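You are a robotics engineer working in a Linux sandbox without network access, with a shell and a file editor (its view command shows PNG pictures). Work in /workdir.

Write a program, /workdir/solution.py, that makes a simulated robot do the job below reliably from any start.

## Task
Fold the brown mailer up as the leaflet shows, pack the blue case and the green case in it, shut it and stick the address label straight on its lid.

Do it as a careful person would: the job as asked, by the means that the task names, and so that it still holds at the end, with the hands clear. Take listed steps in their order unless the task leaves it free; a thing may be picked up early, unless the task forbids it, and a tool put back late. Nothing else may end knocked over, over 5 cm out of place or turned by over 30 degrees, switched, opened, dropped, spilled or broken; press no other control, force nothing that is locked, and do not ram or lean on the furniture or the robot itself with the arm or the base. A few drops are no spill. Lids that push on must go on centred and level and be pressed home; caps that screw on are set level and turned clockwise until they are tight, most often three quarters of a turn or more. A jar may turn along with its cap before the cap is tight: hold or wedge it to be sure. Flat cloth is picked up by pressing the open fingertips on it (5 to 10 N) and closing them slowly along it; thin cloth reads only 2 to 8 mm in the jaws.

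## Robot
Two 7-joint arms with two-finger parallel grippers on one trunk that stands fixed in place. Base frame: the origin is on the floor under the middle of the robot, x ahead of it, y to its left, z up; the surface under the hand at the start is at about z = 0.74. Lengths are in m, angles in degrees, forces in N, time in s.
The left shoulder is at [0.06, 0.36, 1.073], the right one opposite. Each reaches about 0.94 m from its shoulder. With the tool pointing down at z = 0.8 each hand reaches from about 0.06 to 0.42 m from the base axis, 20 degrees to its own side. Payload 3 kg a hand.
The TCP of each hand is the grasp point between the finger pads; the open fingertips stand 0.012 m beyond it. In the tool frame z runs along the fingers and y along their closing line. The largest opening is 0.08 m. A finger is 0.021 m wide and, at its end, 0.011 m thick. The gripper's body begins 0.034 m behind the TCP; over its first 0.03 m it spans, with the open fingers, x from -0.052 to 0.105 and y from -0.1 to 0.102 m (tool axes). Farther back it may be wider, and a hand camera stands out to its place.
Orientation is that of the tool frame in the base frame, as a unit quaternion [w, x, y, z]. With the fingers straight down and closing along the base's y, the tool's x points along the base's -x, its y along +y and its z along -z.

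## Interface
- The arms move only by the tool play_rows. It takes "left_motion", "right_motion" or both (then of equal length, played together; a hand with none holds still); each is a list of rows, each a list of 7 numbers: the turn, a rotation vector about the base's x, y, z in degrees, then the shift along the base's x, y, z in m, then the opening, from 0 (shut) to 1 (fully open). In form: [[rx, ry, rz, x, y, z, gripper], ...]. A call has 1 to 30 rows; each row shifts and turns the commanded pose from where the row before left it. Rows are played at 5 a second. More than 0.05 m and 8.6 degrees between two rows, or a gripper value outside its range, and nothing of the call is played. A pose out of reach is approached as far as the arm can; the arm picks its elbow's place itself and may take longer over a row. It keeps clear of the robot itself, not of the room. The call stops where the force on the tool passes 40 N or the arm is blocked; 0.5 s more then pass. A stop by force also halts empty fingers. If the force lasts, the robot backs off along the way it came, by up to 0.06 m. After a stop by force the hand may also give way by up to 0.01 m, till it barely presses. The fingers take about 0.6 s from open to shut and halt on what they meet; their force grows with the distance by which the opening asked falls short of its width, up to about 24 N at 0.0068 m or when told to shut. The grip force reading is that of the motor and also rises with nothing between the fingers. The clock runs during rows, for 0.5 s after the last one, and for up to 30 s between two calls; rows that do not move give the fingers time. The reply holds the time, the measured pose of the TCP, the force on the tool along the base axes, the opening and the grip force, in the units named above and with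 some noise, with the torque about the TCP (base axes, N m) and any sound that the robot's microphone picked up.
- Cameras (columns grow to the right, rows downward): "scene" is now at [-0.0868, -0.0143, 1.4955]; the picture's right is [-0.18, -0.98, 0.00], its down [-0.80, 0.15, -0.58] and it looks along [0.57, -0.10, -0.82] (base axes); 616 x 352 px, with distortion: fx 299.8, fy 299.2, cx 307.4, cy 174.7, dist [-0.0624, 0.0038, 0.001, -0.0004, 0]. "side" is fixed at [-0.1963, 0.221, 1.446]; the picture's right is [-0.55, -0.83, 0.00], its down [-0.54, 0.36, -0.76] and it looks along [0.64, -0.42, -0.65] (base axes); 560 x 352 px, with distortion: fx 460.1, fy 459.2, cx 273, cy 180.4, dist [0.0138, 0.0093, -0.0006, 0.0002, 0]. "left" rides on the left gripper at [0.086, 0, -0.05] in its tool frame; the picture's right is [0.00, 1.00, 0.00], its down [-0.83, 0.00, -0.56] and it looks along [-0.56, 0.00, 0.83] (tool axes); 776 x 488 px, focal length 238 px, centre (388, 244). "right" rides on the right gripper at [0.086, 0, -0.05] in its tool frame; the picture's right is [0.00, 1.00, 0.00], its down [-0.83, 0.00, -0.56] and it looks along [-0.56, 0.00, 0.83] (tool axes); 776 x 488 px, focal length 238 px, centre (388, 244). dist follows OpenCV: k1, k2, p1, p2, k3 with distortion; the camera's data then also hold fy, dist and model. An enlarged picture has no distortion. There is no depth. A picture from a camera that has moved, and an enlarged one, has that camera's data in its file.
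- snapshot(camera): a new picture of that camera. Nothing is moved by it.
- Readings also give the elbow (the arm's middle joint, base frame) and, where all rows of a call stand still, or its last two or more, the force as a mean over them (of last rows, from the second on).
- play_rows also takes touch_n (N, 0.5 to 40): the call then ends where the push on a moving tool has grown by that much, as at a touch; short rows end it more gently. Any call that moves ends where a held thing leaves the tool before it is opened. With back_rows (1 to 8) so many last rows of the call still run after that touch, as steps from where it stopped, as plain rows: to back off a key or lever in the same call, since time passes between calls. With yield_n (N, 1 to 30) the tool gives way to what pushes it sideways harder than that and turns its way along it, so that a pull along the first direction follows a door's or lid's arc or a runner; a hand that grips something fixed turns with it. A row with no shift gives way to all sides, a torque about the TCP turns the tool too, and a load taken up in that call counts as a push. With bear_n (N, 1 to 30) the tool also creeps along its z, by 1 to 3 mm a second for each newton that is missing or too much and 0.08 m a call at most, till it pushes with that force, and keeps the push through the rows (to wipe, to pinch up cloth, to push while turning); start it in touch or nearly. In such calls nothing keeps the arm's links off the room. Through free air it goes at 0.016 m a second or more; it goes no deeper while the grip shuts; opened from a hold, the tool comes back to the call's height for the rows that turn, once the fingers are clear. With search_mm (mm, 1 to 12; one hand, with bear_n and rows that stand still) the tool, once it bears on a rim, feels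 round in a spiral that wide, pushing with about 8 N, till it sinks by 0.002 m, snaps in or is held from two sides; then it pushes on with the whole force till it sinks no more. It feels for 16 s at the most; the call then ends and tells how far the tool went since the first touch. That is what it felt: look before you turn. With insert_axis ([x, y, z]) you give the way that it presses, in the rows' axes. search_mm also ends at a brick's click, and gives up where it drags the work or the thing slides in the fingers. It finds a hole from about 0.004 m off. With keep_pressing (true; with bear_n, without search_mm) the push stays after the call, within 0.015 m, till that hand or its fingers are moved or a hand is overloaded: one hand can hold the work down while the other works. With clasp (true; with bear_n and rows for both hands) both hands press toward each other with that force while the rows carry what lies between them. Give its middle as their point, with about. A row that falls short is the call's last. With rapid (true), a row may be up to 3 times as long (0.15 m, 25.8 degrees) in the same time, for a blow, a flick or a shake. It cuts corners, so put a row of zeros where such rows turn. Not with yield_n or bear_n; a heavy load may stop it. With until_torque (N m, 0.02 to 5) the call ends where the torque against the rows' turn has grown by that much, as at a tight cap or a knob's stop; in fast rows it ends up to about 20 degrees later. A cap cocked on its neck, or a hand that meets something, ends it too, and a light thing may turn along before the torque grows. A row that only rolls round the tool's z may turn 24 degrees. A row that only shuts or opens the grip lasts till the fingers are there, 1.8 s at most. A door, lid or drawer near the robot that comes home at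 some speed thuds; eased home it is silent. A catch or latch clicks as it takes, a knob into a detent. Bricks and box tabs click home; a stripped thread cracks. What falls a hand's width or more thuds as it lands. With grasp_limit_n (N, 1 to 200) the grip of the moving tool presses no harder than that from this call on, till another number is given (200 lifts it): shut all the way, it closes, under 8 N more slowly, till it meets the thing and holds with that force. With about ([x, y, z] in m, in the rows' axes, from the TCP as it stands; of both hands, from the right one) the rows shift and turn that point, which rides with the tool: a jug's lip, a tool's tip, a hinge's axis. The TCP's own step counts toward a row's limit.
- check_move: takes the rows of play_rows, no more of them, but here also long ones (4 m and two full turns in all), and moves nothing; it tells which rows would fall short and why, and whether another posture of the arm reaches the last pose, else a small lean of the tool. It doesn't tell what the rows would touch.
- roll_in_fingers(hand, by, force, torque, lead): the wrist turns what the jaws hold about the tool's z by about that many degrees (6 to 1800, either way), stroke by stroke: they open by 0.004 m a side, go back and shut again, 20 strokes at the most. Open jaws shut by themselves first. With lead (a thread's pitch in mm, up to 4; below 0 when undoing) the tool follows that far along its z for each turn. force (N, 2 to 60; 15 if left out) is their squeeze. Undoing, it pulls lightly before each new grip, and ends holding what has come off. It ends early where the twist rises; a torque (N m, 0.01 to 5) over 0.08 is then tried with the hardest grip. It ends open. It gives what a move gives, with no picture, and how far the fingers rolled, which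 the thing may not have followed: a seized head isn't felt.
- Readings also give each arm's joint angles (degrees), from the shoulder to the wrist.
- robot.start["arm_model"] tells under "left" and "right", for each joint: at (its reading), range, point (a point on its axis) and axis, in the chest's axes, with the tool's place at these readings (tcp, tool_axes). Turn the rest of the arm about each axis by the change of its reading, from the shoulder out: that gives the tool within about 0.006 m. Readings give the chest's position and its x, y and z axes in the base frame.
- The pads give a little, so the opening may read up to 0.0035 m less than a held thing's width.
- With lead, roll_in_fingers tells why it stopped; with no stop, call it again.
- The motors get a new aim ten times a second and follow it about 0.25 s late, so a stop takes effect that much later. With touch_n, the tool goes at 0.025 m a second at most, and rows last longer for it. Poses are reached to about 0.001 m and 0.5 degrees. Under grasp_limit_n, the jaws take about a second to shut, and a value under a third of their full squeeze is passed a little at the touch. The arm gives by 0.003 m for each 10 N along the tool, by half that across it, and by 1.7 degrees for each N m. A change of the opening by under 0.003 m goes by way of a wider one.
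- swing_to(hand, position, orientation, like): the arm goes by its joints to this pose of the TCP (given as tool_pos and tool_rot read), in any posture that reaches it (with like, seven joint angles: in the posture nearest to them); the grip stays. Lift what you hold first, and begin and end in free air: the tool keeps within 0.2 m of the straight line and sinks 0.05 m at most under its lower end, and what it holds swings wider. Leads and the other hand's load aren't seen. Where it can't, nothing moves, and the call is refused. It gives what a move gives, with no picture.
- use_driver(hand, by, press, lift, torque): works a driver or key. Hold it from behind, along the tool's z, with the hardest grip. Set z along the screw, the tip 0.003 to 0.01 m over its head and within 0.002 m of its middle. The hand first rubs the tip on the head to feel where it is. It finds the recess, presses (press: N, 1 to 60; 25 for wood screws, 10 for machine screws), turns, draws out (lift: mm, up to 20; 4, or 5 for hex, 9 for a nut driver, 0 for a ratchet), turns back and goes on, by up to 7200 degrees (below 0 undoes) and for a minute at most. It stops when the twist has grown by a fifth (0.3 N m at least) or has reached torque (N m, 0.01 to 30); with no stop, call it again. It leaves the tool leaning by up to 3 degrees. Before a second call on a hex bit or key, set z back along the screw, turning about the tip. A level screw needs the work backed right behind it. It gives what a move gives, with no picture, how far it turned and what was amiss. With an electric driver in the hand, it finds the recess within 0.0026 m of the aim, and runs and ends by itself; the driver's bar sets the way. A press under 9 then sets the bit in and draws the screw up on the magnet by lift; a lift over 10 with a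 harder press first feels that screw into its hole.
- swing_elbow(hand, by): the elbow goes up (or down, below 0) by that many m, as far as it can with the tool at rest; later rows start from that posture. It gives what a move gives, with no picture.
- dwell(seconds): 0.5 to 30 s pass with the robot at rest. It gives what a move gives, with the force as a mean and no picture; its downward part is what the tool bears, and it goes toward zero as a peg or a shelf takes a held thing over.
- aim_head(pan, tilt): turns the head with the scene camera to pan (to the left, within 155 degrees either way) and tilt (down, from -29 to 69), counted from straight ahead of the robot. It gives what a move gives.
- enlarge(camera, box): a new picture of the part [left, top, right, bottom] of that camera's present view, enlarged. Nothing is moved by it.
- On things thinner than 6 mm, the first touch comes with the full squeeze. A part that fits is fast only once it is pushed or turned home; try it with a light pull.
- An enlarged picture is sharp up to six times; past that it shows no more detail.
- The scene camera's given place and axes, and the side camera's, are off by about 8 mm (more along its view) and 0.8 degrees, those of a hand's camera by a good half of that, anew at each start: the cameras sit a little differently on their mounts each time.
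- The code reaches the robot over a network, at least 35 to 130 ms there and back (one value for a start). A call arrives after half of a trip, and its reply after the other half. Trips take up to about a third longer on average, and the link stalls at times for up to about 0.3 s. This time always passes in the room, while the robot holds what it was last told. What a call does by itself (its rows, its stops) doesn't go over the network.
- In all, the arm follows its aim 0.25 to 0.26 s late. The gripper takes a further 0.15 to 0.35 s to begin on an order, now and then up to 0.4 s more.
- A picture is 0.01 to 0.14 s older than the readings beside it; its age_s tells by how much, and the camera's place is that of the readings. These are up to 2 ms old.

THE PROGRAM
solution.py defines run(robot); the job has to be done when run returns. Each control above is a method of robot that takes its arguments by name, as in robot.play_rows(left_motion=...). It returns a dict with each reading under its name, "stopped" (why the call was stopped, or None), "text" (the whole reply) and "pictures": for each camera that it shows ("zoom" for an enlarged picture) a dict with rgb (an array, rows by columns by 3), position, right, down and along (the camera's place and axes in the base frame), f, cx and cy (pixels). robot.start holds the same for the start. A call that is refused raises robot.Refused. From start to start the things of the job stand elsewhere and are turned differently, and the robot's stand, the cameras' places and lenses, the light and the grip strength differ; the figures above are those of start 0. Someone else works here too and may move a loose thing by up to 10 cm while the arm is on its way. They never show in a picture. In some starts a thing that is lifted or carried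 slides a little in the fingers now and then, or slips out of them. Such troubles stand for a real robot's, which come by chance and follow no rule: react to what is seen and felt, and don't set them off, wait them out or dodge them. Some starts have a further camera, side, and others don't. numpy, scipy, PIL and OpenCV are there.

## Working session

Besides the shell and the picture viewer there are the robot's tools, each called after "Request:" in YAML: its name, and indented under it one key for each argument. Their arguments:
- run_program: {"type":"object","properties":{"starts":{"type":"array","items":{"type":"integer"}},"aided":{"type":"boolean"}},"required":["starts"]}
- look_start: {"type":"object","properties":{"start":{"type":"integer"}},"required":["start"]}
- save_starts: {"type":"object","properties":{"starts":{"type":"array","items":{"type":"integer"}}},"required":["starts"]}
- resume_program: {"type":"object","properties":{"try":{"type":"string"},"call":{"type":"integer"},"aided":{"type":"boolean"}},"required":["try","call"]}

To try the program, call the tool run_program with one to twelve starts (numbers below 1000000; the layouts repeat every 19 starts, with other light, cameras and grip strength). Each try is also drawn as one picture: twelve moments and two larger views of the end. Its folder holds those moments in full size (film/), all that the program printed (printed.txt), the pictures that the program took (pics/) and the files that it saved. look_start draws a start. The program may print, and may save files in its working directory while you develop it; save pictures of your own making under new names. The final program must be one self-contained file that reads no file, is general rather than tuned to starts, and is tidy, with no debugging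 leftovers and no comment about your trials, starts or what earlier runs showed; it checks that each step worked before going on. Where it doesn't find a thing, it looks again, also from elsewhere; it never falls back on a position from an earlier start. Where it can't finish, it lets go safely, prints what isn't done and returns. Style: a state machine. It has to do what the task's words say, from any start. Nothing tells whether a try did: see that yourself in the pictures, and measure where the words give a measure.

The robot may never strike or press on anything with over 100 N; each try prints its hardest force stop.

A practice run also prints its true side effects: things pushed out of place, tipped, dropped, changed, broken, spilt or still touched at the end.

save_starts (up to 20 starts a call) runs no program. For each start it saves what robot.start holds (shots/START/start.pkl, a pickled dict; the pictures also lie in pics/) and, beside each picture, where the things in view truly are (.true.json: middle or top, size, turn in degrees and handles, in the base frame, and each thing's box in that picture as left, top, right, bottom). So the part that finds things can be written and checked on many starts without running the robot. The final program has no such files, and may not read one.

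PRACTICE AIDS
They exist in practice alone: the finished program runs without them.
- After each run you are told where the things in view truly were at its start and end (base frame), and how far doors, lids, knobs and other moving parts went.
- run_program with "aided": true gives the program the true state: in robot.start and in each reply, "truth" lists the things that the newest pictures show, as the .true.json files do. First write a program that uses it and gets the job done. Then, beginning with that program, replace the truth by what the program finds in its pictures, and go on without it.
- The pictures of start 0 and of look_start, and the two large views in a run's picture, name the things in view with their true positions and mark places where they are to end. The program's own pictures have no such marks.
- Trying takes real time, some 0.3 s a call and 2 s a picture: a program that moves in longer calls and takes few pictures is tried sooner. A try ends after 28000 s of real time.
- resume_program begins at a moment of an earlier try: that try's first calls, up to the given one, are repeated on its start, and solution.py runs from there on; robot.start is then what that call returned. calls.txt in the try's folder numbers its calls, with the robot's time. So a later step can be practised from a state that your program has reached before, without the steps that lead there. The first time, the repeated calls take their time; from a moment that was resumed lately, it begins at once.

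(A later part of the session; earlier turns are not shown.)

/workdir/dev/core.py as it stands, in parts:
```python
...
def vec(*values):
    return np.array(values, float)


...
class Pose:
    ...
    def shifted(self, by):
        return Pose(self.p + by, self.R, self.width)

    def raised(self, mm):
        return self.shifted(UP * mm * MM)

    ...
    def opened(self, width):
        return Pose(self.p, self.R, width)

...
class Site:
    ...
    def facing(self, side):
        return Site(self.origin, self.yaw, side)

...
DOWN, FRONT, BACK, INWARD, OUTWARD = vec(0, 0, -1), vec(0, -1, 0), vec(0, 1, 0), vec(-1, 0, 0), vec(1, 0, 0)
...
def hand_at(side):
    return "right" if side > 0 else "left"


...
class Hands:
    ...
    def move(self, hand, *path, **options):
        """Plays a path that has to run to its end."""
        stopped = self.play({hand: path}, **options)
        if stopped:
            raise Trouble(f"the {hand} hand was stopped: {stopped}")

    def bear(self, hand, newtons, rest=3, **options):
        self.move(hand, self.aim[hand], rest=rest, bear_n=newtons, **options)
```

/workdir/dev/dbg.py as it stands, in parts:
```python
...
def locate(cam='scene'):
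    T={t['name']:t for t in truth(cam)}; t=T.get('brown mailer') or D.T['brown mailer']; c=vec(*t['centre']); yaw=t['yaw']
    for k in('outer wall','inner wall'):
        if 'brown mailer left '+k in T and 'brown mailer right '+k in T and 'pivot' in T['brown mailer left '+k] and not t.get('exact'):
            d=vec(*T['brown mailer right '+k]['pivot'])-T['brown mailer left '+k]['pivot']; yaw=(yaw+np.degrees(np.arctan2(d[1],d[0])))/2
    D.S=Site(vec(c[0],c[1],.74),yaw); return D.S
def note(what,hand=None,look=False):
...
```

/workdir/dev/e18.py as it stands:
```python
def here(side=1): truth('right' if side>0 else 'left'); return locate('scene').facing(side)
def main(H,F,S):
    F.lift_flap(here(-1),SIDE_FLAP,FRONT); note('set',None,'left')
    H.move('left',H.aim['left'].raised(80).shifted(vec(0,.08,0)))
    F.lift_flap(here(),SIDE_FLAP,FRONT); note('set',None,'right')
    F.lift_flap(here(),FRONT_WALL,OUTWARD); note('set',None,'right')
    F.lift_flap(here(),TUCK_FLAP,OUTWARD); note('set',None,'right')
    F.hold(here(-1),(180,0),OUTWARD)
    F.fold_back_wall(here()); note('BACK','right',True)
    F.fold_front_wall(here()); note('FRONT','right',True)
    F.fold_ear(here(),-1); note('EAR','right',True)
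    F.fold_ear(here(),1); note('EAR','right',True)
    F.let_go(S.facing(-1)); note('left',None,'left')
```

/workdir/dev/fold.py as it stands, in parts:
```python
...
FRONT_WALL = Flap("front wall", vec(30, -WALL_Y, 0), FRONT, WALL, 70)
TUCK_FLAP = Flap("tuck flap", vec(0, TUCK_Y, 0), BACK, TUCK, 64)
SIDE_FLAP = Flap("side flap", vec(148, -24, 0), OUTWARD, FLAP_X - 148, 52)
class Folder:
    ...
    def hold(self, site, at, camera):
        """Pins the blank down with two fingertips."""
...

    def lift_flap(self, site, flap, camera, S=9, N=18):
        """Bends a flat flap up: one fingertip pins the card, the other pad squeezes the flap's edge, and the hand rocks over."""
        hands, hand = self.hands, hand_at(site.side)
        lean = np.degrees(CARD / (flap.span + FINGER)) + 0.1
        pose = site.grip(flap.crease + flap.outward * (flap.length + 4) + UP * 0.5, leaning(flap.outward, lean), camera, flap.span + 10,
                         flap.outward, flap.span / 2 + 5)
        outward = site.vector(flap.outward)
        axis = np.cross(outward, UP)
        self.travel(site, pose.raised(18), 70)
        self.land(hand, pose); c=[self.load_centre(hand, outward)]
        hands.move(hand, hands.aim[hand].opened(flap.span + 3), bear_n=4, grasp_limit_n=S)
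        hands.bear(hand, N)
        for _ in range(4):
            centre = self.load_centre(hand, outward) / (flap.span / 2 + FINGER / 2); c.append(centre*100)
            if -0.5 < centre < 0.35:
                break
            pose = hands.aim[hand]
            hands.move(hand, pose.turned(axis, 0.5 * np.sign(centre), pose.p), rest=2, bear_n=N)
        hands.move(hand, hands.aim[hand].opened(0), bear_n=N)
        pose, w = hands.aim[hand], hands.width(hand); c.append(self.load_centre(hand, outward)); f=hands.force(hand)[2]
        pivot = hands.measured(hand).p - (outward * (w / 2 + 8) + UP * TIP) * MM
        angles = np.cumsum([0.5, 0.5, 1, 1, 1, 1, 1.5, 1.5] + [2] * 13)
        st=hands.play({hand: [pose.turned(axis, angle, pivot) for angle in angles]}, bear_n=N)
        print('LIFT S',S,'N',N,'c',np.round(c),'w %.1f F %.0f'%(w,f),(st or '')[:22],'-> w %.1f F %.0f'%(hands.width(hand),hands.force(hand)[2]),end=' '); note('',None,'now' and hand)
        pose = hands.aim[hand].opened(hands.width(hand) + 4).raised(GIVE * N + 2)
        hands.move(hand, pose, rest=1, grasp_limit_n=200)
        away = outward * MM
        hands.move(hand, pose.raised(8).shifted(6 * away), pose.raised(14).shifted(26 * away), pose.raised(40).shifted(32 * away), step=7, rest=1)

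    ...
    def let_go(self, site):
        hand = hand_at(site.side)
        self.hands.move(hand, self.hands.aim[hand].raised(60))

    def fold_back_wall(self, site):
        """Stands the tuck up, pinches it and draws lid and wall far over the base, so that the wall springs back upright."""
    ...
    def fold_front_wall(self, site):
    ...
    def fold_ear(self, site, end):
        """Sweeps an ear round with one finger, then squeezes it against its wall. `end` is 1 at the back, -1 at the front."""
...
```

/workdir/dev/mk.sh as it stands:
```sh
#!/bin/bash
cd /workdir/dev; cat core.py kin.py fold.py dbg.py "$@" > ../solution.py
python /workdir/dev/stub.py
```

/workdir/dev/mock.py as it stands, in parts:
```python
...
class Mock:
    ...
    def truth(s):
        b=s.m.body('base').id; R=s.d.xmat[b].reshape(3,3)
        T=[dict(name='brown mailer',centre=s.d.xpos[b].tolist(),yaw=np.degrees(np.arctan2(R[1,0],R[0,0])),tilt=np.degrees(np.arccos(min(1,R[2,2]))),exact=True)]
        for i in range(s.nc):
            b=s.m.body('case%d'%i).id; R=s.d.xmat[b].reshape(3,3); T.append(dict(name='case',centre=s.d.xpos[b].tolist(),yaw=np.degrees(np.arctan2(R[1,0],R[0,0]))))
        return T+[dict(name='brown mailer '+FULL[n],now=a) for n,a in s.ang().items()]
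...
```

View /workdir/start0/pics/000_scene.png

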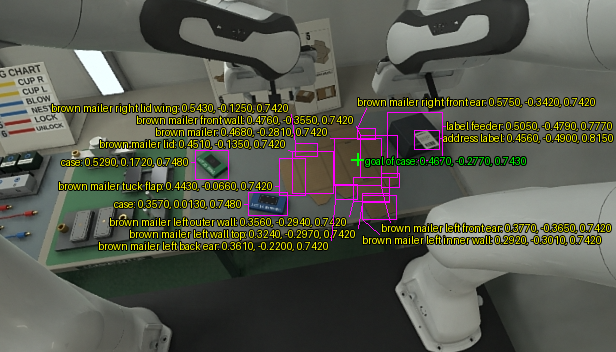

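```bash
cd /workdir; cat dev/mock.py dev/m.py dev/mont.py dev/e14.py; ls runs/034_start8 runs/034_start8/pics
```

```text
"""Offline mock: blank with plastic creases + two floating compliant hands, robot-like API."""
import numpy as np, mujoco, cv2, ast
from scipy.spatial.transform import Rotation as Rot
A=np.array
def arc(cx,cy,r,a0,a1,n=4): return [(cx+r*np.cos(a),cy+r*np.sin(a)) for a in np.radians(np.linspace(a0,a1,n))]
def rect(x0,x1,y0,y1): return [(x0,y0),(x1,y0),(x1,y1),(x0,y1)]
P={}  # name: parent, pivot, axis, polys, crease length
P['base']=(None,None,None,[rect(-74.5,74.5,-45.6,45.6)]+[[(s*x,y) for x,y in q] for s in(1,-1) for q in(rect(74.5,83.2,11,45.6),rect(74.5,83.2,-45.6,-11),rect(79.5,83.2,-11,11))],0)
P['fw']=('base',(0,-45.6),(-1,0),[rect(-80,-11,-103.5,-45.6),rect(11,80,-103.5,-45.6),rect(-11,11,-93,-45.6)],160)
P['bw']=('base',(0,45.6),(1,0),[rect(-80,80,45.6,103.6)],160)
P['lid']=('bw',(0,103.6),(1,0),[rect(-72,72,103.6,191.2)],144)
P['tuck']=('lid',(0,191.2),(1,0),[[(-67.5,191.2),(67.5,191.2)]+arc(47.5,222,20,0,90)+arc(-47.5,222,20,90,180)],135)
for s,n in((1,'r'),(-1,'l')):
    m=lambda q:[(s*x,y) for x,y in q]
    ear=[(80,49),(121,49),(121,86),(97,101.5),(80,101.5)]
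    P[n+'fe']=('fw',(s*80,-75),(0,-s),[m([(x,-y) for x,y in ear])],52)
    P[n+'be']=('bw',(s*80,75),(0,-s),[m(ear)],52)
    P[n+'ow']=('base',(s*83.2,0),(0,-s),[m(rect(83.2,141.3,-46.5,46.5))],91)
    P[n+'wt']=(n+'ow',(s*141.3,0),(0,-s),[m(rect(141.3,148,-42.5,42.5))],85)
    P[n+'iw']=(n+'wt',(s*148,0),(0,-s),[m([(148,-42.3),(204.5,-39.5),(204.5,39.5),(148,42.3)]),m(rect(204.5,207.5,-9,9))],85)
    P[n+'w']=('lid',(s*72,145),(0,-s),[m([(72,106),(88,111),(103,121),(114,132),(121,143),(121,167),(72,184)])],78)
FULL={'fw':'front wall','bw':'back wall','lid':'lid','tuck':'tuck flap'}
for n,w in(('r','right'),('l','left')): FULL.update({n+'fe':w+' front ear',n+'be':w+' back ear',n+'ow':w+' outer wall',n+'wt':w+' wall top',n+'iw':w+' inner wall',n+'w':w+' lid wing'})
SETX=[0,14,21,31,40,58,88,113,132,141,147,180,400]; SETY=[0,0,4,10,15.5,27,44.5,59,72,78,83,104,320]
MX=[0,6,12,21,40,88,147,400]; MY=[0,.042,.065,.095,.135,.185,.23,.26]
def vs(v): return ' '.join('%.6f'%x for x in np.ravel(v))
def build(c,yaw,edge,cases):
    meshes=[]
    def mesh(v): meshes.append('<mesh name="m%d" vertex="%s"/>'%(len(meshes),vs(A(v)/1000))); return 'm%d'%(len(meshes)-1)
    def panel(n):
        par,piv,ax,polys,L=P[n]
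        s='<body name="%s" %s>'%(n,'pos="%f %f 0.7415" euler="0 0 %f"'%(c[0],c[1],yaw) if par is None else '')
        s+='<joint type="free" damping="0.00002"/>' if par is None else '<joint name="%s" pos="%s" axis="%s" armature="0.00001" damping="%f" range="-170 178"/>'%(n,vs(A([*piv,0])/1000),vs([*ax,0]),L*1e-5)
        for i,q in enumerate(polys): s+='<geom name="%s.%d" type="mesh" mesh="%s" density="150" friction="0.45" rgba=".8 .6 .38 1"/>'%(n,i,mesh([(x,y,z) for x,y in q for z in(-1.5,1.5)]))
        if n=='base': s+='<site name="rslot" pos=".0765 0 0" size=".001"/><site name="lslot" pos="-.0765 0 0" size=".001"/>'
        if n[1:]=='iw': s+='<site name="%s" pos="%f 0 0" size=".001"/>'%(n,.206 if n[0]=='r' else -.206)
        return s+''.join(panel(k) for k in P if P[k][0]==n)+'</body>'
    def hand(h,y):
        g=lambda n,v,col,mu=.85:'<body gravcomp="1"><geom name="%s.%s" type="mesh" mesh="%s" mass=".001" priority="1" friction="%f .004" condim="4" rgba="%s 1" contype="%d" conaffinity="%d"/></body>'%(h,n,mesh(v),mu,col,2 if h=='left' else 4,5 if h=='left' else 3)
        box=lambda x,y,z:[(a,b,c_) for a in x for b in y for c_ in z]
        s='<body name="%s" pos="0.45 %f 1.02" quat="0 0 1 0" gravcomp="1"><joint type="free"/><inertial pos="0 0 0" mass="3" diaginertia=".03 .03 .03"/>'%(h,y)
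        s+=g('body',[(a*t,b*w,z) for t,w,z in((14,98,-34),(20,102,-40),(23,102,-60),(27,100,-85),(27,80,-110)) for a in(1,-1) for b in(1,-1)],'.9 .9 .9',.6)
        s+=g('block',box((-52,-20),(-13,13),(-46,-83)),'.6 .6 .9',.6)
        Rc=Rot.from_euler('y',-34,degrees=True).as_matrix()
        s+=g('cam',A(box((-12.5,12.5),(-12.5,12.5),(-12.5,12.5)))@Rc.T+[95,0,-67],'.9 .3 .3',.6)
        s+=g('stick',[(x,b,z+d) for x,z in((30,-97),(85,-72)) for b in(-6,6) for d in(-5,5)],'.5 .3 .3',.6)
        s+=g('link7',[(x,y_,z) for x,y_ in arc(0,0,45,0,330,12) for z in(-110,-260)],'.8 .8 .8',.6)
        for k in(1,-1):
            s+='<body name="%s%d" gravcomp="1"><joint name="%s%d" type="slide" axis="0 %d 0" range="0 .04" damping="60" armature=".5"/><inertial pos="0 0 0" mass=".05" diaginertia="1e-5 1e-5 1e-5"/>'%(h,k,h,k,k)
            s+=g('fin%d'%k,[(a*t,k*y_,z) for t,ys,z in((8.75,(1.2,11),12),(10.5,(1.5,25),-23),(10.5,(1.5,26),-36)) for a in(1,-1) for y_ in ys],'.35 .35 .35')
            s+=g('pad%d'%k,box((-8.5,8.5),(0,8*k),(-6,11.2)),'.15 .15 .15')+'</body>'
        return s+'</body>'
    body=panel('base')+hand('left',.25)+hand('right',-.3)
    for i,(x,y,a) in enumerate(cases): body+='<body name="case%d" pos="%f %f .748" euler="0 0 %f"><freejoint/><geom name="case%d." type="box" size=".049 .026 .008" mass=".05" friction=".45" rgba="%s 1"/></body>'%(i,x,y,a,i,('.2 .3 .9','.2 .8 .4')[i])
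    ex=''.join('<exclude body1="%s1" body2="%s-1"/>'%(h,h) for h in('left','right'))+'<exclude body1="row" body2="riw"/><exclude body1="low" body2="liw"/>'*0
    eq=''.join('<joint joint1="%s1" joint2="%s-1" solref=".004 1" solimp=".999 .9999 .001"/>'%(h,h) for h in('left','right'))
    eq+=''.join('<connect site1="%siw" site2="%sslot" active="false" solref=".01 1"/>'%(n,n) for n in 'rl')
    return mujoco.MjModel.from_xml_string('''<mujoco><option timestep="0.002" integrator="implicitfast" cone="elliptic" impratio="10"/>
<default><geom solref=".005 1" solimp=".98 .995 .001"/></default><asset>%s</asset><worldbody>
<geom name="table." type="box" size=".4 .9 .02" pos="%f 0 .72" priority="1" friction=".3" rgba=".55 .62 .66 1"/>%s</worldbody><contact>%s</contact><equality>%s</equality></mujoco>'''%(''.join(meshes),edge+.4,body,ex,eq))
class Mock:
    class Refused(Exception): pass
    def __init__(s,c=(.5,0),yaw=-90,edge=.35,cases=(),law='plateau',seed=0,sets=None,gain=1):
        s.m=m=build(c,yaw,edge,cases); s.d=d=mujoco.MjData(m); s.rng=np.random.default_rng(seed); s.law=law; s.nc=len(cases)
        s.J=[n for n in P if n!='base']; s.jid=A([m.joint(n).id for n in s.J]); s.qa=m.jnt_qposadr[s.jid]; s.L=A([P[n][4] for n in s.J])/160*gain
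        s.peak=np.zeros(len(s.J))+14.; s.rest=np.zeros(len(s.J)); s.latch={'r':False,'l':False}
        for n,v in (sets or {}).items():
            i=s.J.index(n); s.rest[i]=v; s.peak[i]=max(14,np.interp(abs(v),SETY[1:],SETX[1:])); d.qpos[s.qa[i]]=np.radians(v)
        s.H={}
        for h in('left','right'):
            b=m.body(h); da=m.jnt_dofadr[b.jntadr[0]]; m.dof_damping[da:da+3]=170; m.dof_damping[da+3:da+6]=2
            f=[m.joint(h+k).id for k in('1','-1')]; d.qpos[m.jnt_qposadr[f]]=.04
            s.H[h]=dict(b=b.id,da=da,qa=m.jnt_qposadr[b.jntadr[0]],fq=m.jnt_qposadr[f],fd=m.jnt_dofadr[f],g=1.,lim=24.,keep=False,F=np.zeros(3),T=np.zeros(3),gf=0,off=np.zeros(3))
        for h,H in s.H.items(): H['p'],H['R']=s.pose(h); H['ap'],H['aR']=s.pose(h)
        s.frames=[]; s.film=0; s.touch={}; s.sounds=[]; s.hi=np.zeros(len(s.J)); s.view=dict(); s.maxF=0
        s.step(.3); s.start=s.reply(None); s.start['arm_model']=ast.literal_eval(open('/workdir/runs/002_start4/printed.txt').read().split('\n')[1]); s.start['pictures']={}
    def pose(s,h): b=s.H[h]['b']; return s.d.xpos[b].copy(),s.d.xmat[b].reshape(3,3).copy()
    def creases(s):
        th=np.degrees(s.d.qpos[s.qa]); s.hi=np.maximum(s.hi,th)
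        s.peak=np.maximum(s.peak,abs(th)); e=s.peak-np.interp(s.peak,SETX,SETY)
        s.rest=np.clip(s.rest,th-e,th+e)
        k=np.interp(s.peak,MX,MY)/e if s.law=='plateau' else .0045+0*e
        s.m.jnt_stiffness[s.jid]=k*s.L*57.3; s.m.qpos_spring[s.qa]=np.radians(s.rest)
        for i,n in enumerate('rl'):
            if not s.latch[n] and th[s.J.index(n+'iw')]>50 and np.linalg.norm(s.d.site_xpos[s.m.site(n+'iw').id]-s.d.site_xpos[s.m.site(n+'slot').id])<.003: s.latch[n]=True; s.sounds.append('a click'); s.d.eq_active[2+i]=1
    def step(s,T,fn=None):
        m,d=s.m,s.d; n=max(1,int(round(T/.008))); e=np.zeros(3); q=np.zeros(4); q2=np.zeros(4)
        for i in range(n):
            if fn: fn((i+1)/n)
            for h,H in s.H.items():
                p,R=s.pose(h); H['ap']+=(H['p']-H['ap'])*.06; mujoco.mju_mat2Quat(q,(H['R']@H['aR'].T).ravel()); mujoco.mju_quat2Vel(e,q,1)
                mujoco.mju_axisAngle2Quat(q2,e/(np.linalg.norm(e)+1e-12),np.linalg.norm(e)*.06); M=np.zeros(9); mujoco.mju_quat2Mat(M,q2); H['aR']=M.reshape(3,3)@H['aR']
                mujoco.mju_mat2Quat(q,(H['aR']@R.T).ravel()); mujoco.mju_quat2Vel(e,q,1)
                F=2600*(H['ap']+H['off']-p); Tq=34*e; d.xfrc_applied[H['b']]=[*F,*Tq]; v=d.qvel[H['da']:H['da']+6]
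                H['F']=H['F']*.8+.2*(170*v[:3]-F); H['T']=H['T']*.8+.2*(2*R@v[3:]-Tq)
                w=d.qpos[H['fq']].sum(); H['gf']=np.clip((H['g']*.08-w)*3500,-H['lim'],24); d.qfrc_applied[H['fd']]=H['gf']; m.dof_damping[H['fd']]=300
            s.creases()
            mujoco.mj_step(m,d,4)
            if i%5==0:
                f=np.zeros(6)
                for j in range(d.ncon):
                    a,b=sorted([m.geom(int(g)).name for g in d.contact[j].geom],key=lambda x:not x.startswith(('left','right')))
                    if a.startswith(('left','right')):
                        mujoco.mj_contactForce(m,d,j,f); k=a[0].upper()+a.split('.')[1][:3]+'-'+(b if b.startswith(('left','right')) else b.split('.')[0]); s.touch[k]=max(s.touch.get(k,0),f[0])
            if s.film and d.time>=s.nextf: s.nextf+=s.film; s.shot()
    def ang(s): return dict(zip(s.J,np.degrees(s.d.qpos[s.qa])))
    def truth(s):
        b=s.m.body('base').id; R=s.d.xmat[b].reshape(3,3)
        T=[dict(name='brown mailer',centre=s.d.xpos[b].tolist(),yaw=np.degrees(np.arctan2(R[1,0],R[0,0])),tilt=np.degrees(np.arccos(min(1,R[2,2]))),exact=True)]
        for i in range(s.nc):
            b=s.m.body('case%d'%i).id; R=s.d.xmat[b].reshape(3,3); T.append(dict(name='case',centre=s.d.xpos[b].tolist(),yaw=np.degrees(np.arctan2(R[1,0],R[0,0]))))
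        return T+[dict(name='brown mailer '+FULL[n],now=a) for n,a in s.ang().items()]
    def reply(s,stopped):
        r=dict(clock=round(s.d.time,1),stopped=stopped,text='\n'.join('sound: '+x for x in s.sounds),truth=s.truth(),pictures={}); s.sounds=[]
        r['chest position']=[0,0,1.0723]; r['chest axes']=np.eye(3).tolist()
        for h,H in s.H.items():
            p,R=s.pose(h); q=Rot.from_matrix(R).as_quat()
            r.update({h+'_tool_pos':p-H['off'],h+'_tool_rot':[q[3],*q[:3]],h+'_force':H['F'].copy(),h+'_ft_torque':H['T'].copy(),h+'_gripper_width':s.d.qpos[H['fq']].sum(),h+'_gripper_force':abs(H['gf']),h+'_joint angles':s.start['arm_model'][h]['at'] if hasattr(s,'start') else [0,0,0,120,0,50,0]})
        return r
    def reset(s,h): H=s.H[h]; H['p'],H['R']=s.pose(h); H['p']=H['p']-H['off']; H['keep']=False
    def play_rows(s,left_motion=None,right_motion=None,touch_n=None,bear_n=None,keep_pressing=False,grasp_limit_n=None,rapid=False):
        rows={h:A(v,float) for h,v in(('left',left_motion),('right',right_motion)) if v is not None}; N=len(next(iter(rows.values()))); assert N<=30; stop=None
        for h,v in rows.items():
            assert (np.linalg.norm(v[:,:3],axis=1)<=8.6).all() and (np.linalg.norm(v[:,3:6],axis=1)<=.05).all() and (v[:,6]>=0).all() and (v[:,6]<=1).all()
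            if s.H[h]['keep']: s.reset(h)
            if grasp_limit_n: s.H[h]['lim']=min(24,grasp_limit_n)
        F0={h:s.H[h]['F'].copy() for h in rows}
        for i in range(N):
            T=max(.2,max(np.linalg.norm(v[i,3:6]) for v in rows.values())/.025) if touch_n else .2
            for h,v in rows.items():
                if not v[i,:6].any() and abs(v[i,6]-s.H[h]['g'])>.04: T=max(T,.9)
            n=int(round(T/.04))
            for k in range(n):
                for h,v in rows.items():
                    H=s.H[h]; H['p']=H['p']+v[i,3:6]/n; H['R']=Rot.from_rotvec(v[i,:3]/n,degrees=True).as_matrix()@H['R']; H['g']=v[i,6]
                    if bear_n: z=H['R'][:,2]; H['p']=H['p']+z*np.clip((bear_n+H['F']@z)*.001,-.02,.02)*.04
                    if touch_n and np.linalg.norm(H['F']-F0[h])>touch_n: stop='touch'
                for H in s.H.values():
                    s.maxF=max(s.maxF,np.linalg.norm(H['F']))
                    if np.linalg.norm(H['F'])>40: stop='force'
                if stop: break
                s.step(.04)
            if stop: break
        if stop:
            for h in s.H:
                if stop=='force' or not s.H[h]['keep']: s.reset(h)
        s.step(.5); r=s.reply(stop)
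        if bear_n:
            for h in rows:
                if keep_pressing: s.H[h]['keep']=True
        return r
    def dwell(s,seconds): s.step(seconds); return s.reply(None)
    def swing_to(s,hand,position,orientation,like=None):
        H=s.H[hand]; s.d.qpos[H['qa']:H['qa']+7]=[*position,*orientation]; mujoco.mj_forward(s.m,s.d); H['p'],H['R']=s.pose(hand); H['ap'],H['aR']=s.pose(hand); H['keep']=False; s.step(.1); return s.reply(None)
    def snapshot(s,camera): return dict(truth=s.truth(),pictures={},text='',stopped=None)
    enlarge=lambda s,camera,box:s.snapshot(camera)
    def log(s,t=''):
        a=s.ang(); T=s.truth()[0]
        print('%-10s t=%.0f'%(t,s.d.time),' '.join('%s=%.0f%s'%(n,a[n],'(%.0f)'%h if h>a[n]+6 else '') for n,h in zip(s.J,s.hi) if abs(a[n])>1.5 or h>8),'| at %.1f %.1f z%.1f yaw%.1f tilt%.0f'%(*(A(T['centre'])*1000-[500,0,741.5]),T['yaw']+90,T['tilt']),'latch' *sum(s.latch.values()),'|',' '.join('%s:%.0f'%kv for kv in s.touch.items() if kv[1]>.15))
        s.touch={}; s.hi=np.degrees(s.d.qpos[s.qa])
    def roll(s,dt,**view): s.film=dt; s.nextf=s.d.time; s.view=view
    def shot(s,**kw):
        v=dict(az=-25,el=25,at=(.52,0,.81),size=.42,W=300,Hh=230); v.update(s.view); v.update(kw); W,Hh=v['W'],v['Hh']
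        az,el=np.radians([v['az'],v['el']]); f=A([np.cos(el)*np.cos(az),-np.cos(el)*np.sin(az),-np.sin(el)]); r=np.cross(f,[0,0,1]); r/=np.linalg.norm(r); dn=np.cross(f,r); D=1.5
        u,w=np.meshgrid((np.arange(W)-W/2)/W*v['size']/D,(np.arange(Hh)-Hh/2)/W*v['size']/D); V=(f+u[...,None]*r+w[...,None]*dn).reshape(-1,3); V/=np.linalg.norm(V,axis=1)[:,None]
        g=np.zeros(len(V),np.int32); dist=np.zeros(len(V)); nr=np.zeros(len(V)*3)
        mujoco.mj_multiRay(s.m,s.d,A(v['at'])-D*f,V.ravel(),None,1,-1,g,dist,nr,len(V),5)
        sh=.45+.55*abs(nr.reshape(-1,3)@A([-.5,.3,.81])); im=(s.m.geom_rgba[g,2::-1]*sh[:,None]*255*(g>=0)[:,None]).reshape(Hh,W,3); bid=s.m.geom_bodyid[g].reshape(Hh,W)
        im[1:][bid[1:]!=bid[:-1]]*=.4; im[:,1:][bid[:,1:]!=bid[:,:-1]]*=.4; im=im.astype('u1').copy(); cv2.putText(im,'%.1f'%s.d.time,(2,12),0,.45,(0,255,255),1); s.frames.append(im)
    def save(s,cols=5,path='/tmp/m.png'):
        F=s.frames+[s.frames[0]*0]*(-len(s.frames)%cols); cv2.imwrite(path,np.vstack([np.hstack(F[i:i+cols]) for i in range(0,len(F),cols)]))
if __name__=='__main__':
    import time
    t=time.time(); r=Mock(sets=dict(fw=80,bw=80,rfe=90,rbe=90,riw=20)); r.step(1); print(time.time()-t); r.log(); t=time.time(); r.shot(size=.8); r.shot(az=60); print(time.time()-t); r.save(2)
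import sys,runpy; sys.path.insert(0,'/workdir/dev')
from mock import Mock
kw=eval('dict(%s)'%(sys.argv[1] if len(sys.argv)>1 else '')); film=kw.pop('film',None)
r=Mock(**kw)
if film: t0=film.pop('t0',0); r.roll(film.pop('dt'),**film); r.nextf=t0
runpy.run_path('/workdir/solution.py')['run'](r); r.log('end'); print('maxF',r.maxF)
if r.frames: r.save(6)
import sys,glob,os,cv2,numpy as np
# usage: mont.py rundir [cols] [scale] [first:last] [pattern]
d=sys.argv[1]
if not os.path.isdir(d): d=sorted(glob.glob('/workdir/runs/'+('*' if d=='last' else d+'*')),key=lambda p:(int(os.path.basename(p).split('_')[0])))[-1]
cols=int(sys.argv[2]) if len(sys.argv)>2 else 3
sc=float(sys.argv[3]) if len(sys.argv)>3 else 1
fs=sorted([f for f in glob.glob(d+'/pics/*'+(sys.argv[5] if len(sys.argv)>5 else '')+'*.png') if not os.path.basename(f).startswith('000_')],key=lambda f:int(os.path.basename(f).split('_')[0]))
if len(sys.argv)>4: fs=eval('fs[%s]'%sys.argv[4]) if ':' in sys.argv[4] else [fs[int(i)] for i in sys.argv[4].split(',') if i]
w,h=int(616*sc),int(370*sc)
W=np.zeros((h*((len(fs)+cols-1)//cols),w*cols,3),np.uint8)
for j,f in enumerate(fs):
    i=cv2.imread(f); k=min(w/i.shape[1],h/i.shape[0]); i=cv2.resize(i,None,fx=k,fy=k,interpolation=cv2.INTER_AREA if k<1 else cv2.INTER_CUBIC)[:h,:w]
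    i=np.clip(255*(i/max(60,np.percentile(i,99)))**0.8,0,255).astype(np.uint8)
    cv2.putText(i,os.path.basename(f)[:-4],(3,14),0,0.5,(0,255,255),1)
    W[(j//cols)*h:(j//cols)*h+i.shape[0],(j%cols)*w:(j%cols)*w+i.shape[1]]=i
cv2.imwrite('/tmp/m.png',W); print(d,len(fs))
EDGE=.39; Y0=-.07
def now(*names): return [D.T.get('brown mailer '+n,{}).get('now',0) for n in names]
def move_case(H,F,c,yaw,to,yaw2):
    S=Site(vec(*c,.74),wrap(yaw,180),-1); cam=S.components(vec(-1,0,0)); cam=vec(np.sign(cam[0]),0,0)
    p=S.grip((0,0,3),DOWN,cam,80); F.travel(S,p.raised(30),100); H.move('left',p,step=10); H.move('left',p.opened(0),rest=2); note('case','left')
    q=Site(vec(*to,.74),wrap(yaw2,180),-1).grip((0,0,5),DOWN,cam,0); F.travel(S,q.raised(15),40); H.move('left',q,step=5); H.move('left',q.opened(80)); H.move('left',q.opened(80).raised(100))
FL=dict(f=Flap('front wall',vec(30,-45.6,1.5),FRONT,58),r=Flap('right inner wall',vec(148,-22,1.5),OUTWARD,56.5),t=Flap('tuck flap',vec(0,191.2,1.5),BACK,50.8),l=Flap('left inner wall',vec(-148,-22,1.5),INWARD,56.5))
def station(f,over):
    yaw=180-np.degrees(np.arctan2(f.outward[1],f.outward[0])); reach=(f.crease-MIDDLE)@f.outward+f.length-over
    g=Site(vec(EDGE+reach/1000,Y0,.74),yaw); return Site(g.point((0,-30,0)),yaw)
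def main(H,F,S):
    D.pics=False
    if type(H.robot).__name__!='Mock':
        for k in range(4):
            c=min([t for t in truth('scene')+truth('left') if t['name']=='case'],key=lambda t:t['centre'][1])
            try: move_case(H,F,c['centre'][:2],c['yaw'],(.48,.22),0); break
            except Trouble as e: print('slip',e); H.move('left',H.aim['left'].raised(100).opened(80))
    H.move('left',Pose(vec(.45,.36,1.0),np.diag([-1.,1,-1]),80))
    order='frtl'
    F.travel(S,Pose(vec(.45,-.2,.95),np.diag([-1.,1,-1]),0),100)
    g=station(FL['f'],60); F.drag(S,g.point(MIDDLE)-S.point(MIDDLE)); truth('right'); S=locate('scene'); print('GOAL',g.local(S.origin),wrap(S.yaw-g.yaw))
    for i,k in enumerate(order):
        f=FL[k]; g=station(FL[order[i+1]],55) if i<3 else Site(vec(EDGE+.13,Y0,.74),-90)
        f.camera=np.cross(UP,f.outward)*CAM
        F.take(S,f); F.carry(S,f,g); truth('right'); S=locate('scene'); print('GOAL',g.local(S.origin),wrap(S.yaw-g.yaw),'SET',now(f.name)); zoom(size=.3)
CAM=1

runs/034_start8:
calls.txt
film
film.png
pics
printed.txt
solution.py

runs/034_start8/pics:
000_left.json
000_left.png
000_right.json
000_right.png
000_scene.json
000_scene.png
000_side.json
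000_side.png
001_scene.json
001_scene.png
002_left.json
002_left.png
003_scene.json
003_scene.png
013_left.json
013_left.png
017_left.json
017_left.png
019_right.json
019_right.png
020_scene.json
020_scene.png
031_right.json
031_right.png
035_right.json
035_right.png
036_right.json
036_right.png
037_scene.json
037_scene.png
047_scene.json
047_scene.png
048_zoom.json
048_zoom.png
```

```bash
cd /workdir; python - <<'E'
import re
s=open('dev/fold.py').read()
s=s.replace("def lift_flap(self, site, flap, camera, S=9, N=18):","def lift_flap(self, site, flap, camera, S=9, N=15):")
s=s.replace("        hands.bear(hand, N)\n","        hands.bear(hand, 10, rest=1)\n        hands.bear(hand, N)\n")
open('dev/fold.py','w').write(s)
open('dev/e18.py','w').write('''def here(side=1): truth('right' if side>0 else 'left'); return locate('scene').facing(side)
def lift(F,side,flap,cam):
    for k in range(3):
        try: return F.lift_flap(here(side),flap,cam)
        except Trouble as e:
            print('RETRY',str(e)[:80]); h=hand_at(side); F.hands.move(h,F.hands.aim[h].raised(4)); F.hands.move(h,F.hands.aim[h].raised(30).opened(80),grasp_limit_n=200)
def main(H,F,S):
    lift(F,-1,SIDE_FLAP,FRONT); note('set',None,'left')
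    H.move('left',H.aim['left'].raised(80).shifted(vec(0,.08,0)))
    lift(F,1,SIDE_FLAP,FRONT); note('set',None,'right')
    lift(F,1,FRONT_WALL,OUTWARD); note('set',None,'right')
    lift(F,1,TUCK_FLAP,OUTWARD); note('set',None,'right')
    F.hold(here(-1),(180,0),OUTWARD)
    F.fold_back_wall(here()); note('BACK','right',True)
    F.fold_front_wall(here()); note('FRONT','right',True)
    F.fold_ear(here(),-1); note('EAR','right',True)
    F.fold_ear(here(),1); note('EAR','right',True)
    F.let_go(S.facing(-1)); note('left',None,'left')
''')
E
dev/mk.sh e18.py
```

```text
stub ok 78 []
```

Request:
run_program:
  starts: [8,27]
  aided: true

```text
start 8: the program ran to its end; ended at 160 s after 93 calls; force stops 1, the hardest at 40 N; side effects: order box left inner is still touched; picture: runs/035_start8/film.png
truly, at the start (base frame, m): brown mailer middle [0.528, -0.121, 0.741], turned -104.0 degrees; case middle [0.734, 0.2, 0.748], turned 80.0 degrees; brown mailer inside top [0.532, -0.122, 0.743], turned -104.0 degrees; case middle [0.669, 0.064, 0.748], turned -111.0 degrees; address label middle [0.65, -0.473, 0.815], turned -63.0 degrees; brown mailer left inner wall middle [0.571, 0.051, 0.741], turned to -0.0 degrees (shut 90.0, open 0.0); guide pin middle [0.54, 0.315, 0.792], turned -90.0 degrees; brown mailer left wall top middle [0.563, 0.02, 0.741], turned to -0.0 degrees (shut 90.0, open 0.0); small black plate middle [0.655, 0.325, 0.76], turned -90.0 degrees; guide pin middle [0.49, 0.315, 0.792], turned -90.0 degrees; brown mailer left outer wall middle [0.555, -0.011, 0.741], turned to -0.0 degrees (shut 90.0, open 0.0); brown mailer left back ear middle [0.623, -0.042, 0.741], turned to 0.0 degrees (shut 90.0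, open 0.0); pin block middle [0.515, 0.315, 0.752], turned -90.0 degrees; brown mailer right inner wall middle [0.486, -0.292, 0.741], turned to -0.0 degrees (shut 90.0, open 0.0); brown mailer right wall top middle [0.494, -0.261, 0.741], turned to -0.0 degrees (shut 90.0, open 0.0); brown mailer right back ear middle [0.575, -0.235, 0.741], turned to 0.0 degrees (shut 90.0, open 0.0)
truly, at the end (base frame, m): brown mailer middle [0.529, -0.123, 0.742], turned -105.0 degrees; case middle [0.734, 0.2, 0.748], turned 80.0 degrees; brown mailer inside top [0.533, -0.124, 0.743], turned -105.0 degrees; case middle [0.669, 0.064, 0.748], turned -111.0 degrees; address label middle [0.65, -0.473, 0.815], turned -63.0 degrees; brown mailer left inner wall middle [0.575, 0.047, 0.741], turned to 2.7 degrees (shut 90.0, open 0.0); brown mailer left wall top middle [0.567, 0.017, 0.742], turned to -2.6 degrees (shut 90.0, open 0.0); brown mailer left outer wall middle [0.558, -0.015, 0.742], turned to -0.2 degrees (shut 90.0, open 0.0); brown mailer left front ear middle [0.486, -0.009, 0.75], turned to 0.0 degrees (shut 90.0, open 0.0); brown mailer left back ear middle [0.625, -0.046, 0.742], turned to 0.3 degrees (shut 90.0, open 0.0); brown mailer left lid wing middle [0.695, -0.072, 0.742], turned to 0.1 degrees (shut 90.0, open 0.0); brown mailer front wall middle [0.459, -0.104, 0.75], turned to 17.2 degrees (shut 90.0, open 0.0); brown mailer back wall middle [0.601, -0.143, 0.742], turned to -0.0 degrees (shut 90.0, open 0.0); brown mailer right front ear middle [0.434, -0.201, 0.75], turned to 0.1 degrees (shut 90.0, open 0.0); brown mailer lid middle [0.671, -0.162, 0.742], turned to 0.0 degrees (shut 90.0, open 0.0); brown mailer right outer wall middle [0.5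, -0.232, 0.742], turned to 0.1 degrees (shut 90.0, open 0.0)
truly, parts that move: brown mailer left inner wall turns from 90 (shut) to 0 (open) degrees: -0 at the start, -0 to -0 on the way, -0 at the end; brown mailer left wall top turns from 90 (shut) to 0 (open) degrees: -0 at the start, -0 to -0 on the way, -0 at the end; brown mailer left outer wall turns from 90 (shut) to 0 (open) degrees: -0 at the start, -0 to -0 on the way, -0 at the end; brown mailer left back ear turns from 90 (shut) to 0 (open) degrees: 0 at the start, 0 to 0 on the way, 0 at the end; brown mailer right inner wall turns from 90 (shut) to 0 (open) degrees: -0 at the start, -0 to -0 on the way, -0 at the end; brown mailer right wall top turns from 90 (shut) to 0 (open) degrees: -0 at the start, -0 to -0 on the way, -0 at the end; brown mailer right back ear turns from 90 (shut) to 0 (open) degrees: 0 at the start, 0 to 0 on the way, 0 at the end; brown mailer left front ear turns from 90 (shut) to 0 (open) degrees: -0 at the start, -0 to -0 on the way, -0 at the end
.] w 53.3 F 14  -> w 52.0 F 24          t=53  | riw=22 rwt=12 liw=5 @[0. 0. 2.] 0 0
set      t=58  | riw=5 rwt=1 liw=5 @[ 1. -1.  2.] 0 0
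LIFT S 9 N 15 c [44. 53. 23. -3.] w 71.1 F 13  -> w 65.3 F 22          t=82  | fw=44 riw=5 liw=5 @[-1.  1.  1.] -0 0
set      t=87  | fw=17 liw=5 riw=5 @[-0. -2.  2.] -0 0
LIFT S 9 N 15 c [ 44.  12. -12.] w 57.7 F 11  -> w 0.0 F 10          t=109  | tuck=1 liw=5 @[1. 8. 2.] 0 0
set      t=113  | tuck=1 liw=5 @[1. 8. 2.] 0 0
hold     t=124 l p[-177.5    0.3   15.1] e[2.5 0.3 6.8] F[-3.4 -7.5 22.6] T[-15.8   1.2  -5. ] w52.1 
pad      t=134 r p[  1.5 209.2  14.7] e[ 1.5  0.7 -3.4] F[3.2 5.6 1.9] T[10.9 -2.4 -9. ] w65.7  | liw=3 tuck=1 lwt=-3 @[ 0. -2.  2.] 0 0
mid      t=137 r p[  3.3 206.1  33.5] e[ 3.3  2.7 -2.6] F[ 4.6 10.9 -0.4] T[ 18.2  -6.8 -17. ] w66.1  | liw=3 tuck=5 lwt=-3 lid=4 bw=1 @[-0. -3.  2.] -1 0
end      t=140 r p[ -1.  186.9  38.7] e[-1.  -4.3 -2.1] F[ 1.1 -0.   0.1] T[-2.2 -3.6 -3. ] w53.4  | liw=3 lwt=-3 tuck=8 @[-1. -5.  2.] -1 0
pinch    t=142 r p[ -1.2 187.1  38.6] e[-1.2 -4.1 -2.2] F[ 0.1 -0.8  0.9] T[ 4.9  1.2 -1. ] w0.0  | liw=3 lwt=-3 tuck=8 @[-1. -5.  2.] -1 0
90       t=146 r p[ -3.5  35.  183.5] e[-3.5 -6.1 -2.3] F[-0.6  0.6 -0.1] T[-1.7 -1.5 -1. ] w0.0  | liw=3 lwt=-3 fw=17 @[-1. -5.  2.] -1 0
over     t=150 r p[  -1.3 -112.6   89. ] e[-1.3 -3.6 -2. ] F[-0.1  0.7  0.8] T[-1.9 -0.5  0. ] w0.0  | liw=3 lwt=-3 fw=17 @[-1. -5.  2.] -1 0
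BACK     t=155 r p[ -1.   49.4 224.2] e[-1.  -2.7 -3.9] F[-0.4 -0.2  1.6] T[-1.  -0.2 -3. ] w40.0  | liw=3 lwt=-3 fw=17 @[-1. -4.  2.] -1 0
TROUBLE the right hand was stopped: stopped in row 16 (left hand): the force on the tool passed its limit at 40 N (the readings are from after the stop) (forearm on the other arm); the commanded pose is now the measured one ['right hand out of reach, approached as far as the arm can: row 15 (row 15: the arm would meet the other arm; short by 0.045 m and 0.0 degrees)', "right joints allow a turn about the tool's z of: [0.0, 0.0]", 'the left forearm leant on something, up to 9 N', 'stops so far: 1, the hardest at 40 N', 'stopped in row 16 (left hand): the force on the tool passed its limit at 40 N (the readings are from after the stop) (forearm on the other arm); the commanded pose is now the measured one']
trouble  t=160 l p[-179.1    1.4   14.8] e[0. 0. 0.] F[-0.6  0.2  0.8] T[ 2.5 -1.4  2. ] w52.1 
trouble  t=160 r p[  25.2 -122.6  220.9] e[0. 0. 0.] F[0.3 0.4 0.5] T[-2.6 -1.7 -3. ] w0.2  | liw=3 lwt=-3 fw=17 @[0. 0. 2.] 0 0

start 27: the program ran to its end; ended at 147 s after 91 calls; force stops 1, the hardest at 40 N; side effects: order box left inner is still touched; picture: runs/035_start27/film.png
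truly, at the start (base frame, m): brown mailer middle [0.528, -0.12, 0.741], turned -104.0 degrees; case middle [0.734, 0.2, 0.748], turned 80.0 degrees; brown mailer inside top [0.532, -0.121, 0.743], turned -104.0 degrees; case middle [0.669, 0.065, 0.748], turned -111.0 degrees; address label middle [0.65, -0.473, 0.815], turned -63.0 degrees; brown mailer left inner wall middle [0.571, 0.051, 0.741], turned to -0.0 degrees (shut 90.0, open 0.0); guide pin middle [0.54, 0.315, 0.792], turned -90.0 degrees; guide pin middle [0.49, 0.315, 0.792], turned -90.0 degrees; brown mailer left wall top middle [0.563, 0.02, 0.741], turned to -0.0 degrees (shut 90.0, open 0.0); brown mailer right back ear middle [0.575, -0.235, 0.741], turned to 0.0 degrees (shut 90.0, open 0.0); brown mailer right lid wing middle [0.649, -0.246, 0.741], turned to 0.0 degrees (shut 90.0, open 0.0); label feeder middle [0.694, -0.451, 0.777], turned -63.0 degrees; brown mailer left outer wall middle [0.555, -0.011, 0.741], turned to -0.0 degrees (shut 90.0, open 0.0); brown mailer left front ear middle [0.481, -0.006, 0.741], turned to -0.0 degrees (shut 90.0, open 0.0); brown mailer right inner wall middle [0.486, -0.292, 0.741], turned to -0.0 degrees (shut 90.0, open 0.0); brown mailer right wall top middle [0.494, -0.261, 0.741], turned to -0.0 degrees (shut 90.0, open 0.0)
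truly, at the end (base frame, m): brown mailer middle [0.535, -0.123, 0.742], turned -106.0 degrees; case middle [0.734, 0.2, 0.748], turned 80.0 degrees; brown mailer inside top [0.539, -0.125, 0.743], turned -106.0 degrees; case middle [0.669, 0.065, 0.748], turned -111.0 degrees; address label middle [0.65, -0.473, 0.815], turned -63.0 degrees; brown mailer left inner wall middle [0.582, 0.046, 0.742], turned to 3.6 degrees (shut 90.0, open 0.0); brown mailer left wall top middle [0.574, 0.016, 0.742], turned to -3.1 degrees (shut 90.0, open 0.0); brown mailer left outer wall middle [0.565, -0.015, 0.742], turned to -0.6 degrees (shut 90.0, open 0.0); brown mailer left front ear middle [0.492, -0.008, 0.746], turned to 0.0 degrees (shut 90.0, open 0.0); brown mailer left back ear middle [0.632, -0.047, 0.742], turned to 0.1 degrees (shut 90.0, open 0.0); brown mailer left lid wing middle [0.701, -0.074, 0.742], turned to 0.1 degrees (shut 90.0, open 0.0); brown mailer front wall middle [0.464, -0.104, 0.746], turned to 7.4 degrees (shut 90.0, open 0.0); brown mailer back wall middle [0.607, -0.144, 0.742], turned to -0.2 degrees (shut 90.0, open 0.0); brown mailer lid middle [0.677, -0.163, 0.742], turned to 0.3 degrees (shut 90.0, open 0.0); brown mailer right front ear middle [0.438, -0.2, 0.745], turned to 0.0 degrees (shut 90.0, open 0.0); brown mailer right outer wall middle [0.505, -0.232, 0.742], turned to 0.1 degrees (shut 90.0, open 0.0)
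truly, parts that move: brown mailer left inner wall turns from 90 (shut) to 0 (open) degrees: -0 at the start, -0 to 0.1 on the way, 0.1 at the end; brown mailer left wall top turns from 90 (shut) to 0 (open) degrees: -0 at the start, -0 to -0 on the way, -0 at the end; brown mailer right back ear turns from 90 (shut) to 0 (open) degrees: 0 at the start, 0 to 0 on the way, 0 at the end; brown mailer right lid wing turns from 90 (shut) to 0 (open) degrees: 0 at the start, 0 to 0 on the way, 0 at the end; brown mailer left outer wall turns from 90 (shut) to 0 (open) degrees: -0 at the start, -0 to -0 on the way, -0 at the end; brown mailer left front ear turns from 90 (shut) to 0 (open) degrees: -0 at the start, -0 to -0 on the way, -0 at the end; brown mailer right inner wall turns from 90 (shut) to 0 (open) degrees: -0 at the start, -0 to -0 on the way, -0 at the end; brown mailer right wall top turns from 90 (shut) to 0 (open) degrees: -0 at the start, -0 to -0 on the way, -0 at the end
t=24  | liw=7 @[ 1. -1.  2.] -0 0
LIFT S 9 N 15 c [38. 67. 12.  0.] w 54.6 F 14  -> w 52.6 F 24          t=48  | riw=24 rwt=11 liw=7 @[2. 0. 2.] 0 0
set      t=52  | riw=5 liw=7 @[ 2. -1.  2.] 0 0
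LIFT S 9 N 15 c [24. 20.  6.] w 70.3 F 14  -> w 46.0 F 8          t=73  | fw=7 riw=5 liw=7 @[-1. -5.  1.] -1 0
set      t=76  | fw=7 riw=5 liw=7 @[-0. -7.  2.] -1 0
LIFT S 9 N 15 c [ 38.  -0. -11.] w 64.7 F 14  -> w 0.0 F 9          t=98  | liw=7 @[-2. 18.  2.] -0 0
set      t=102  | liw=7 @[-1. 17.  2.] -0 0
hold     t=112 l p[-178.9   -1.6   14.9] e[ 1.1 -1.6  7.1] F[-1.9 -8.3 23.6] T[-20.7   3.8  -2. ] w51.4 
pad      t=122 r p[  2.5 206.6  16.1] e[ 2.5 -1.9 -2. ] F[1.1 3.5 2.1] T[16.8 -4.8 -9. ] w69.5  | liw=4 lwt=-3 @[ 0. -1.  2.] 0 0
mid      t=126 r p[  0.2 199.7  33.3] e[ 0.2 -3.8 -2.8] F[0.1 0.3 0.1] T[ 8.4  3.3 -3. ] w52.9  | liw=4 lwt=-3 @[ 1. -3.  2.] -1 0
end      t=128 r p[  1.1 188.5  38.2] e[ 1.1 -2.7 -2.6] F[ 0.4 -0.5 -0.2] T[-1.9 -0.5  3. ] w16.8  | liw=4 lwt=-3 @[ 1. -3.  2.] -1 0
pinch    t=129 r p[  1.3 188.7  38. ] e[ 1.3 -2.5 -2.8] F[-0.7  0.4  0.1] T[-1.  -0.3  1. ] w0.0  | liw=4 lwt=-3 @[ 1. -3.  2.] -1 0
90       t=134 r p[  1.4  38.1 182.6] e[ 1.4 -3.1 -3.2] F[0.4 0.3 0.4] T[-2.1 -3.7 -3. ] w0.0  | liw=4 lwt=-3 fw=7 @[ 1. -2.  2.] -1 0
over     t=138 r p[  -0.2 -111.8   87.7] e[-0.2 -2.8 -3.3] F[0.6 0.3 0.4] T[-2.2  0.4  1. ] w0.0  | liw=4 lwt=-3 fw=7 @[ 1. -2.  2.] -1 0
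BACK     t=143 r p[  2.3  49.  224.5] e[ 2.3 -3.2 -3.6] F[-0.2  0.4  0.4] T[-0.4 -2.2 -1. ] w39.9  | liw=4 lwt=-3 fw=7 @[ 1. -2.  2.] -1 0
TROUBLE the right hand was stopped: stopped in row 15 (left hand): the force on the tool passed its limit at 40 N (the readings are from after the stop) (forearm on the other arm); the commanded pose is now the measured one ['right hand out of reach, approached as far as the arm can: row 14 (row 14: the arm would meet the other arm; short by 0.004 m and 0.0 degrees)', "right joints allow a turn about the tool's z of: [0.0, 0.0]", 'the left forearm leant on something, up to 11 N', 'stops so far: 1, the hardest at 40 N', 'stopped in row 15 (left hand): the force on the tool passed its limit at 40 N (the readings are from after the stop) (forearm on the other arm); the commanded pose is now the measured one']
trouble  t=146 l p[-180.5   -1.5   14.7] e[0. 0. 0.] F[-1.5  0.   0.7] T[-2.2  0.4  2. ] w51.5 
trouble  t=146 r p[  28.3 -123.   223.9] e[0. 0. 0.] F[ 2.5 -0.2  0.2] T[-1.4 12.1 -5. ] w0.0  | liw=4 lwt=-3 fw=7 @[-1.  1.  2.] -0 0
```

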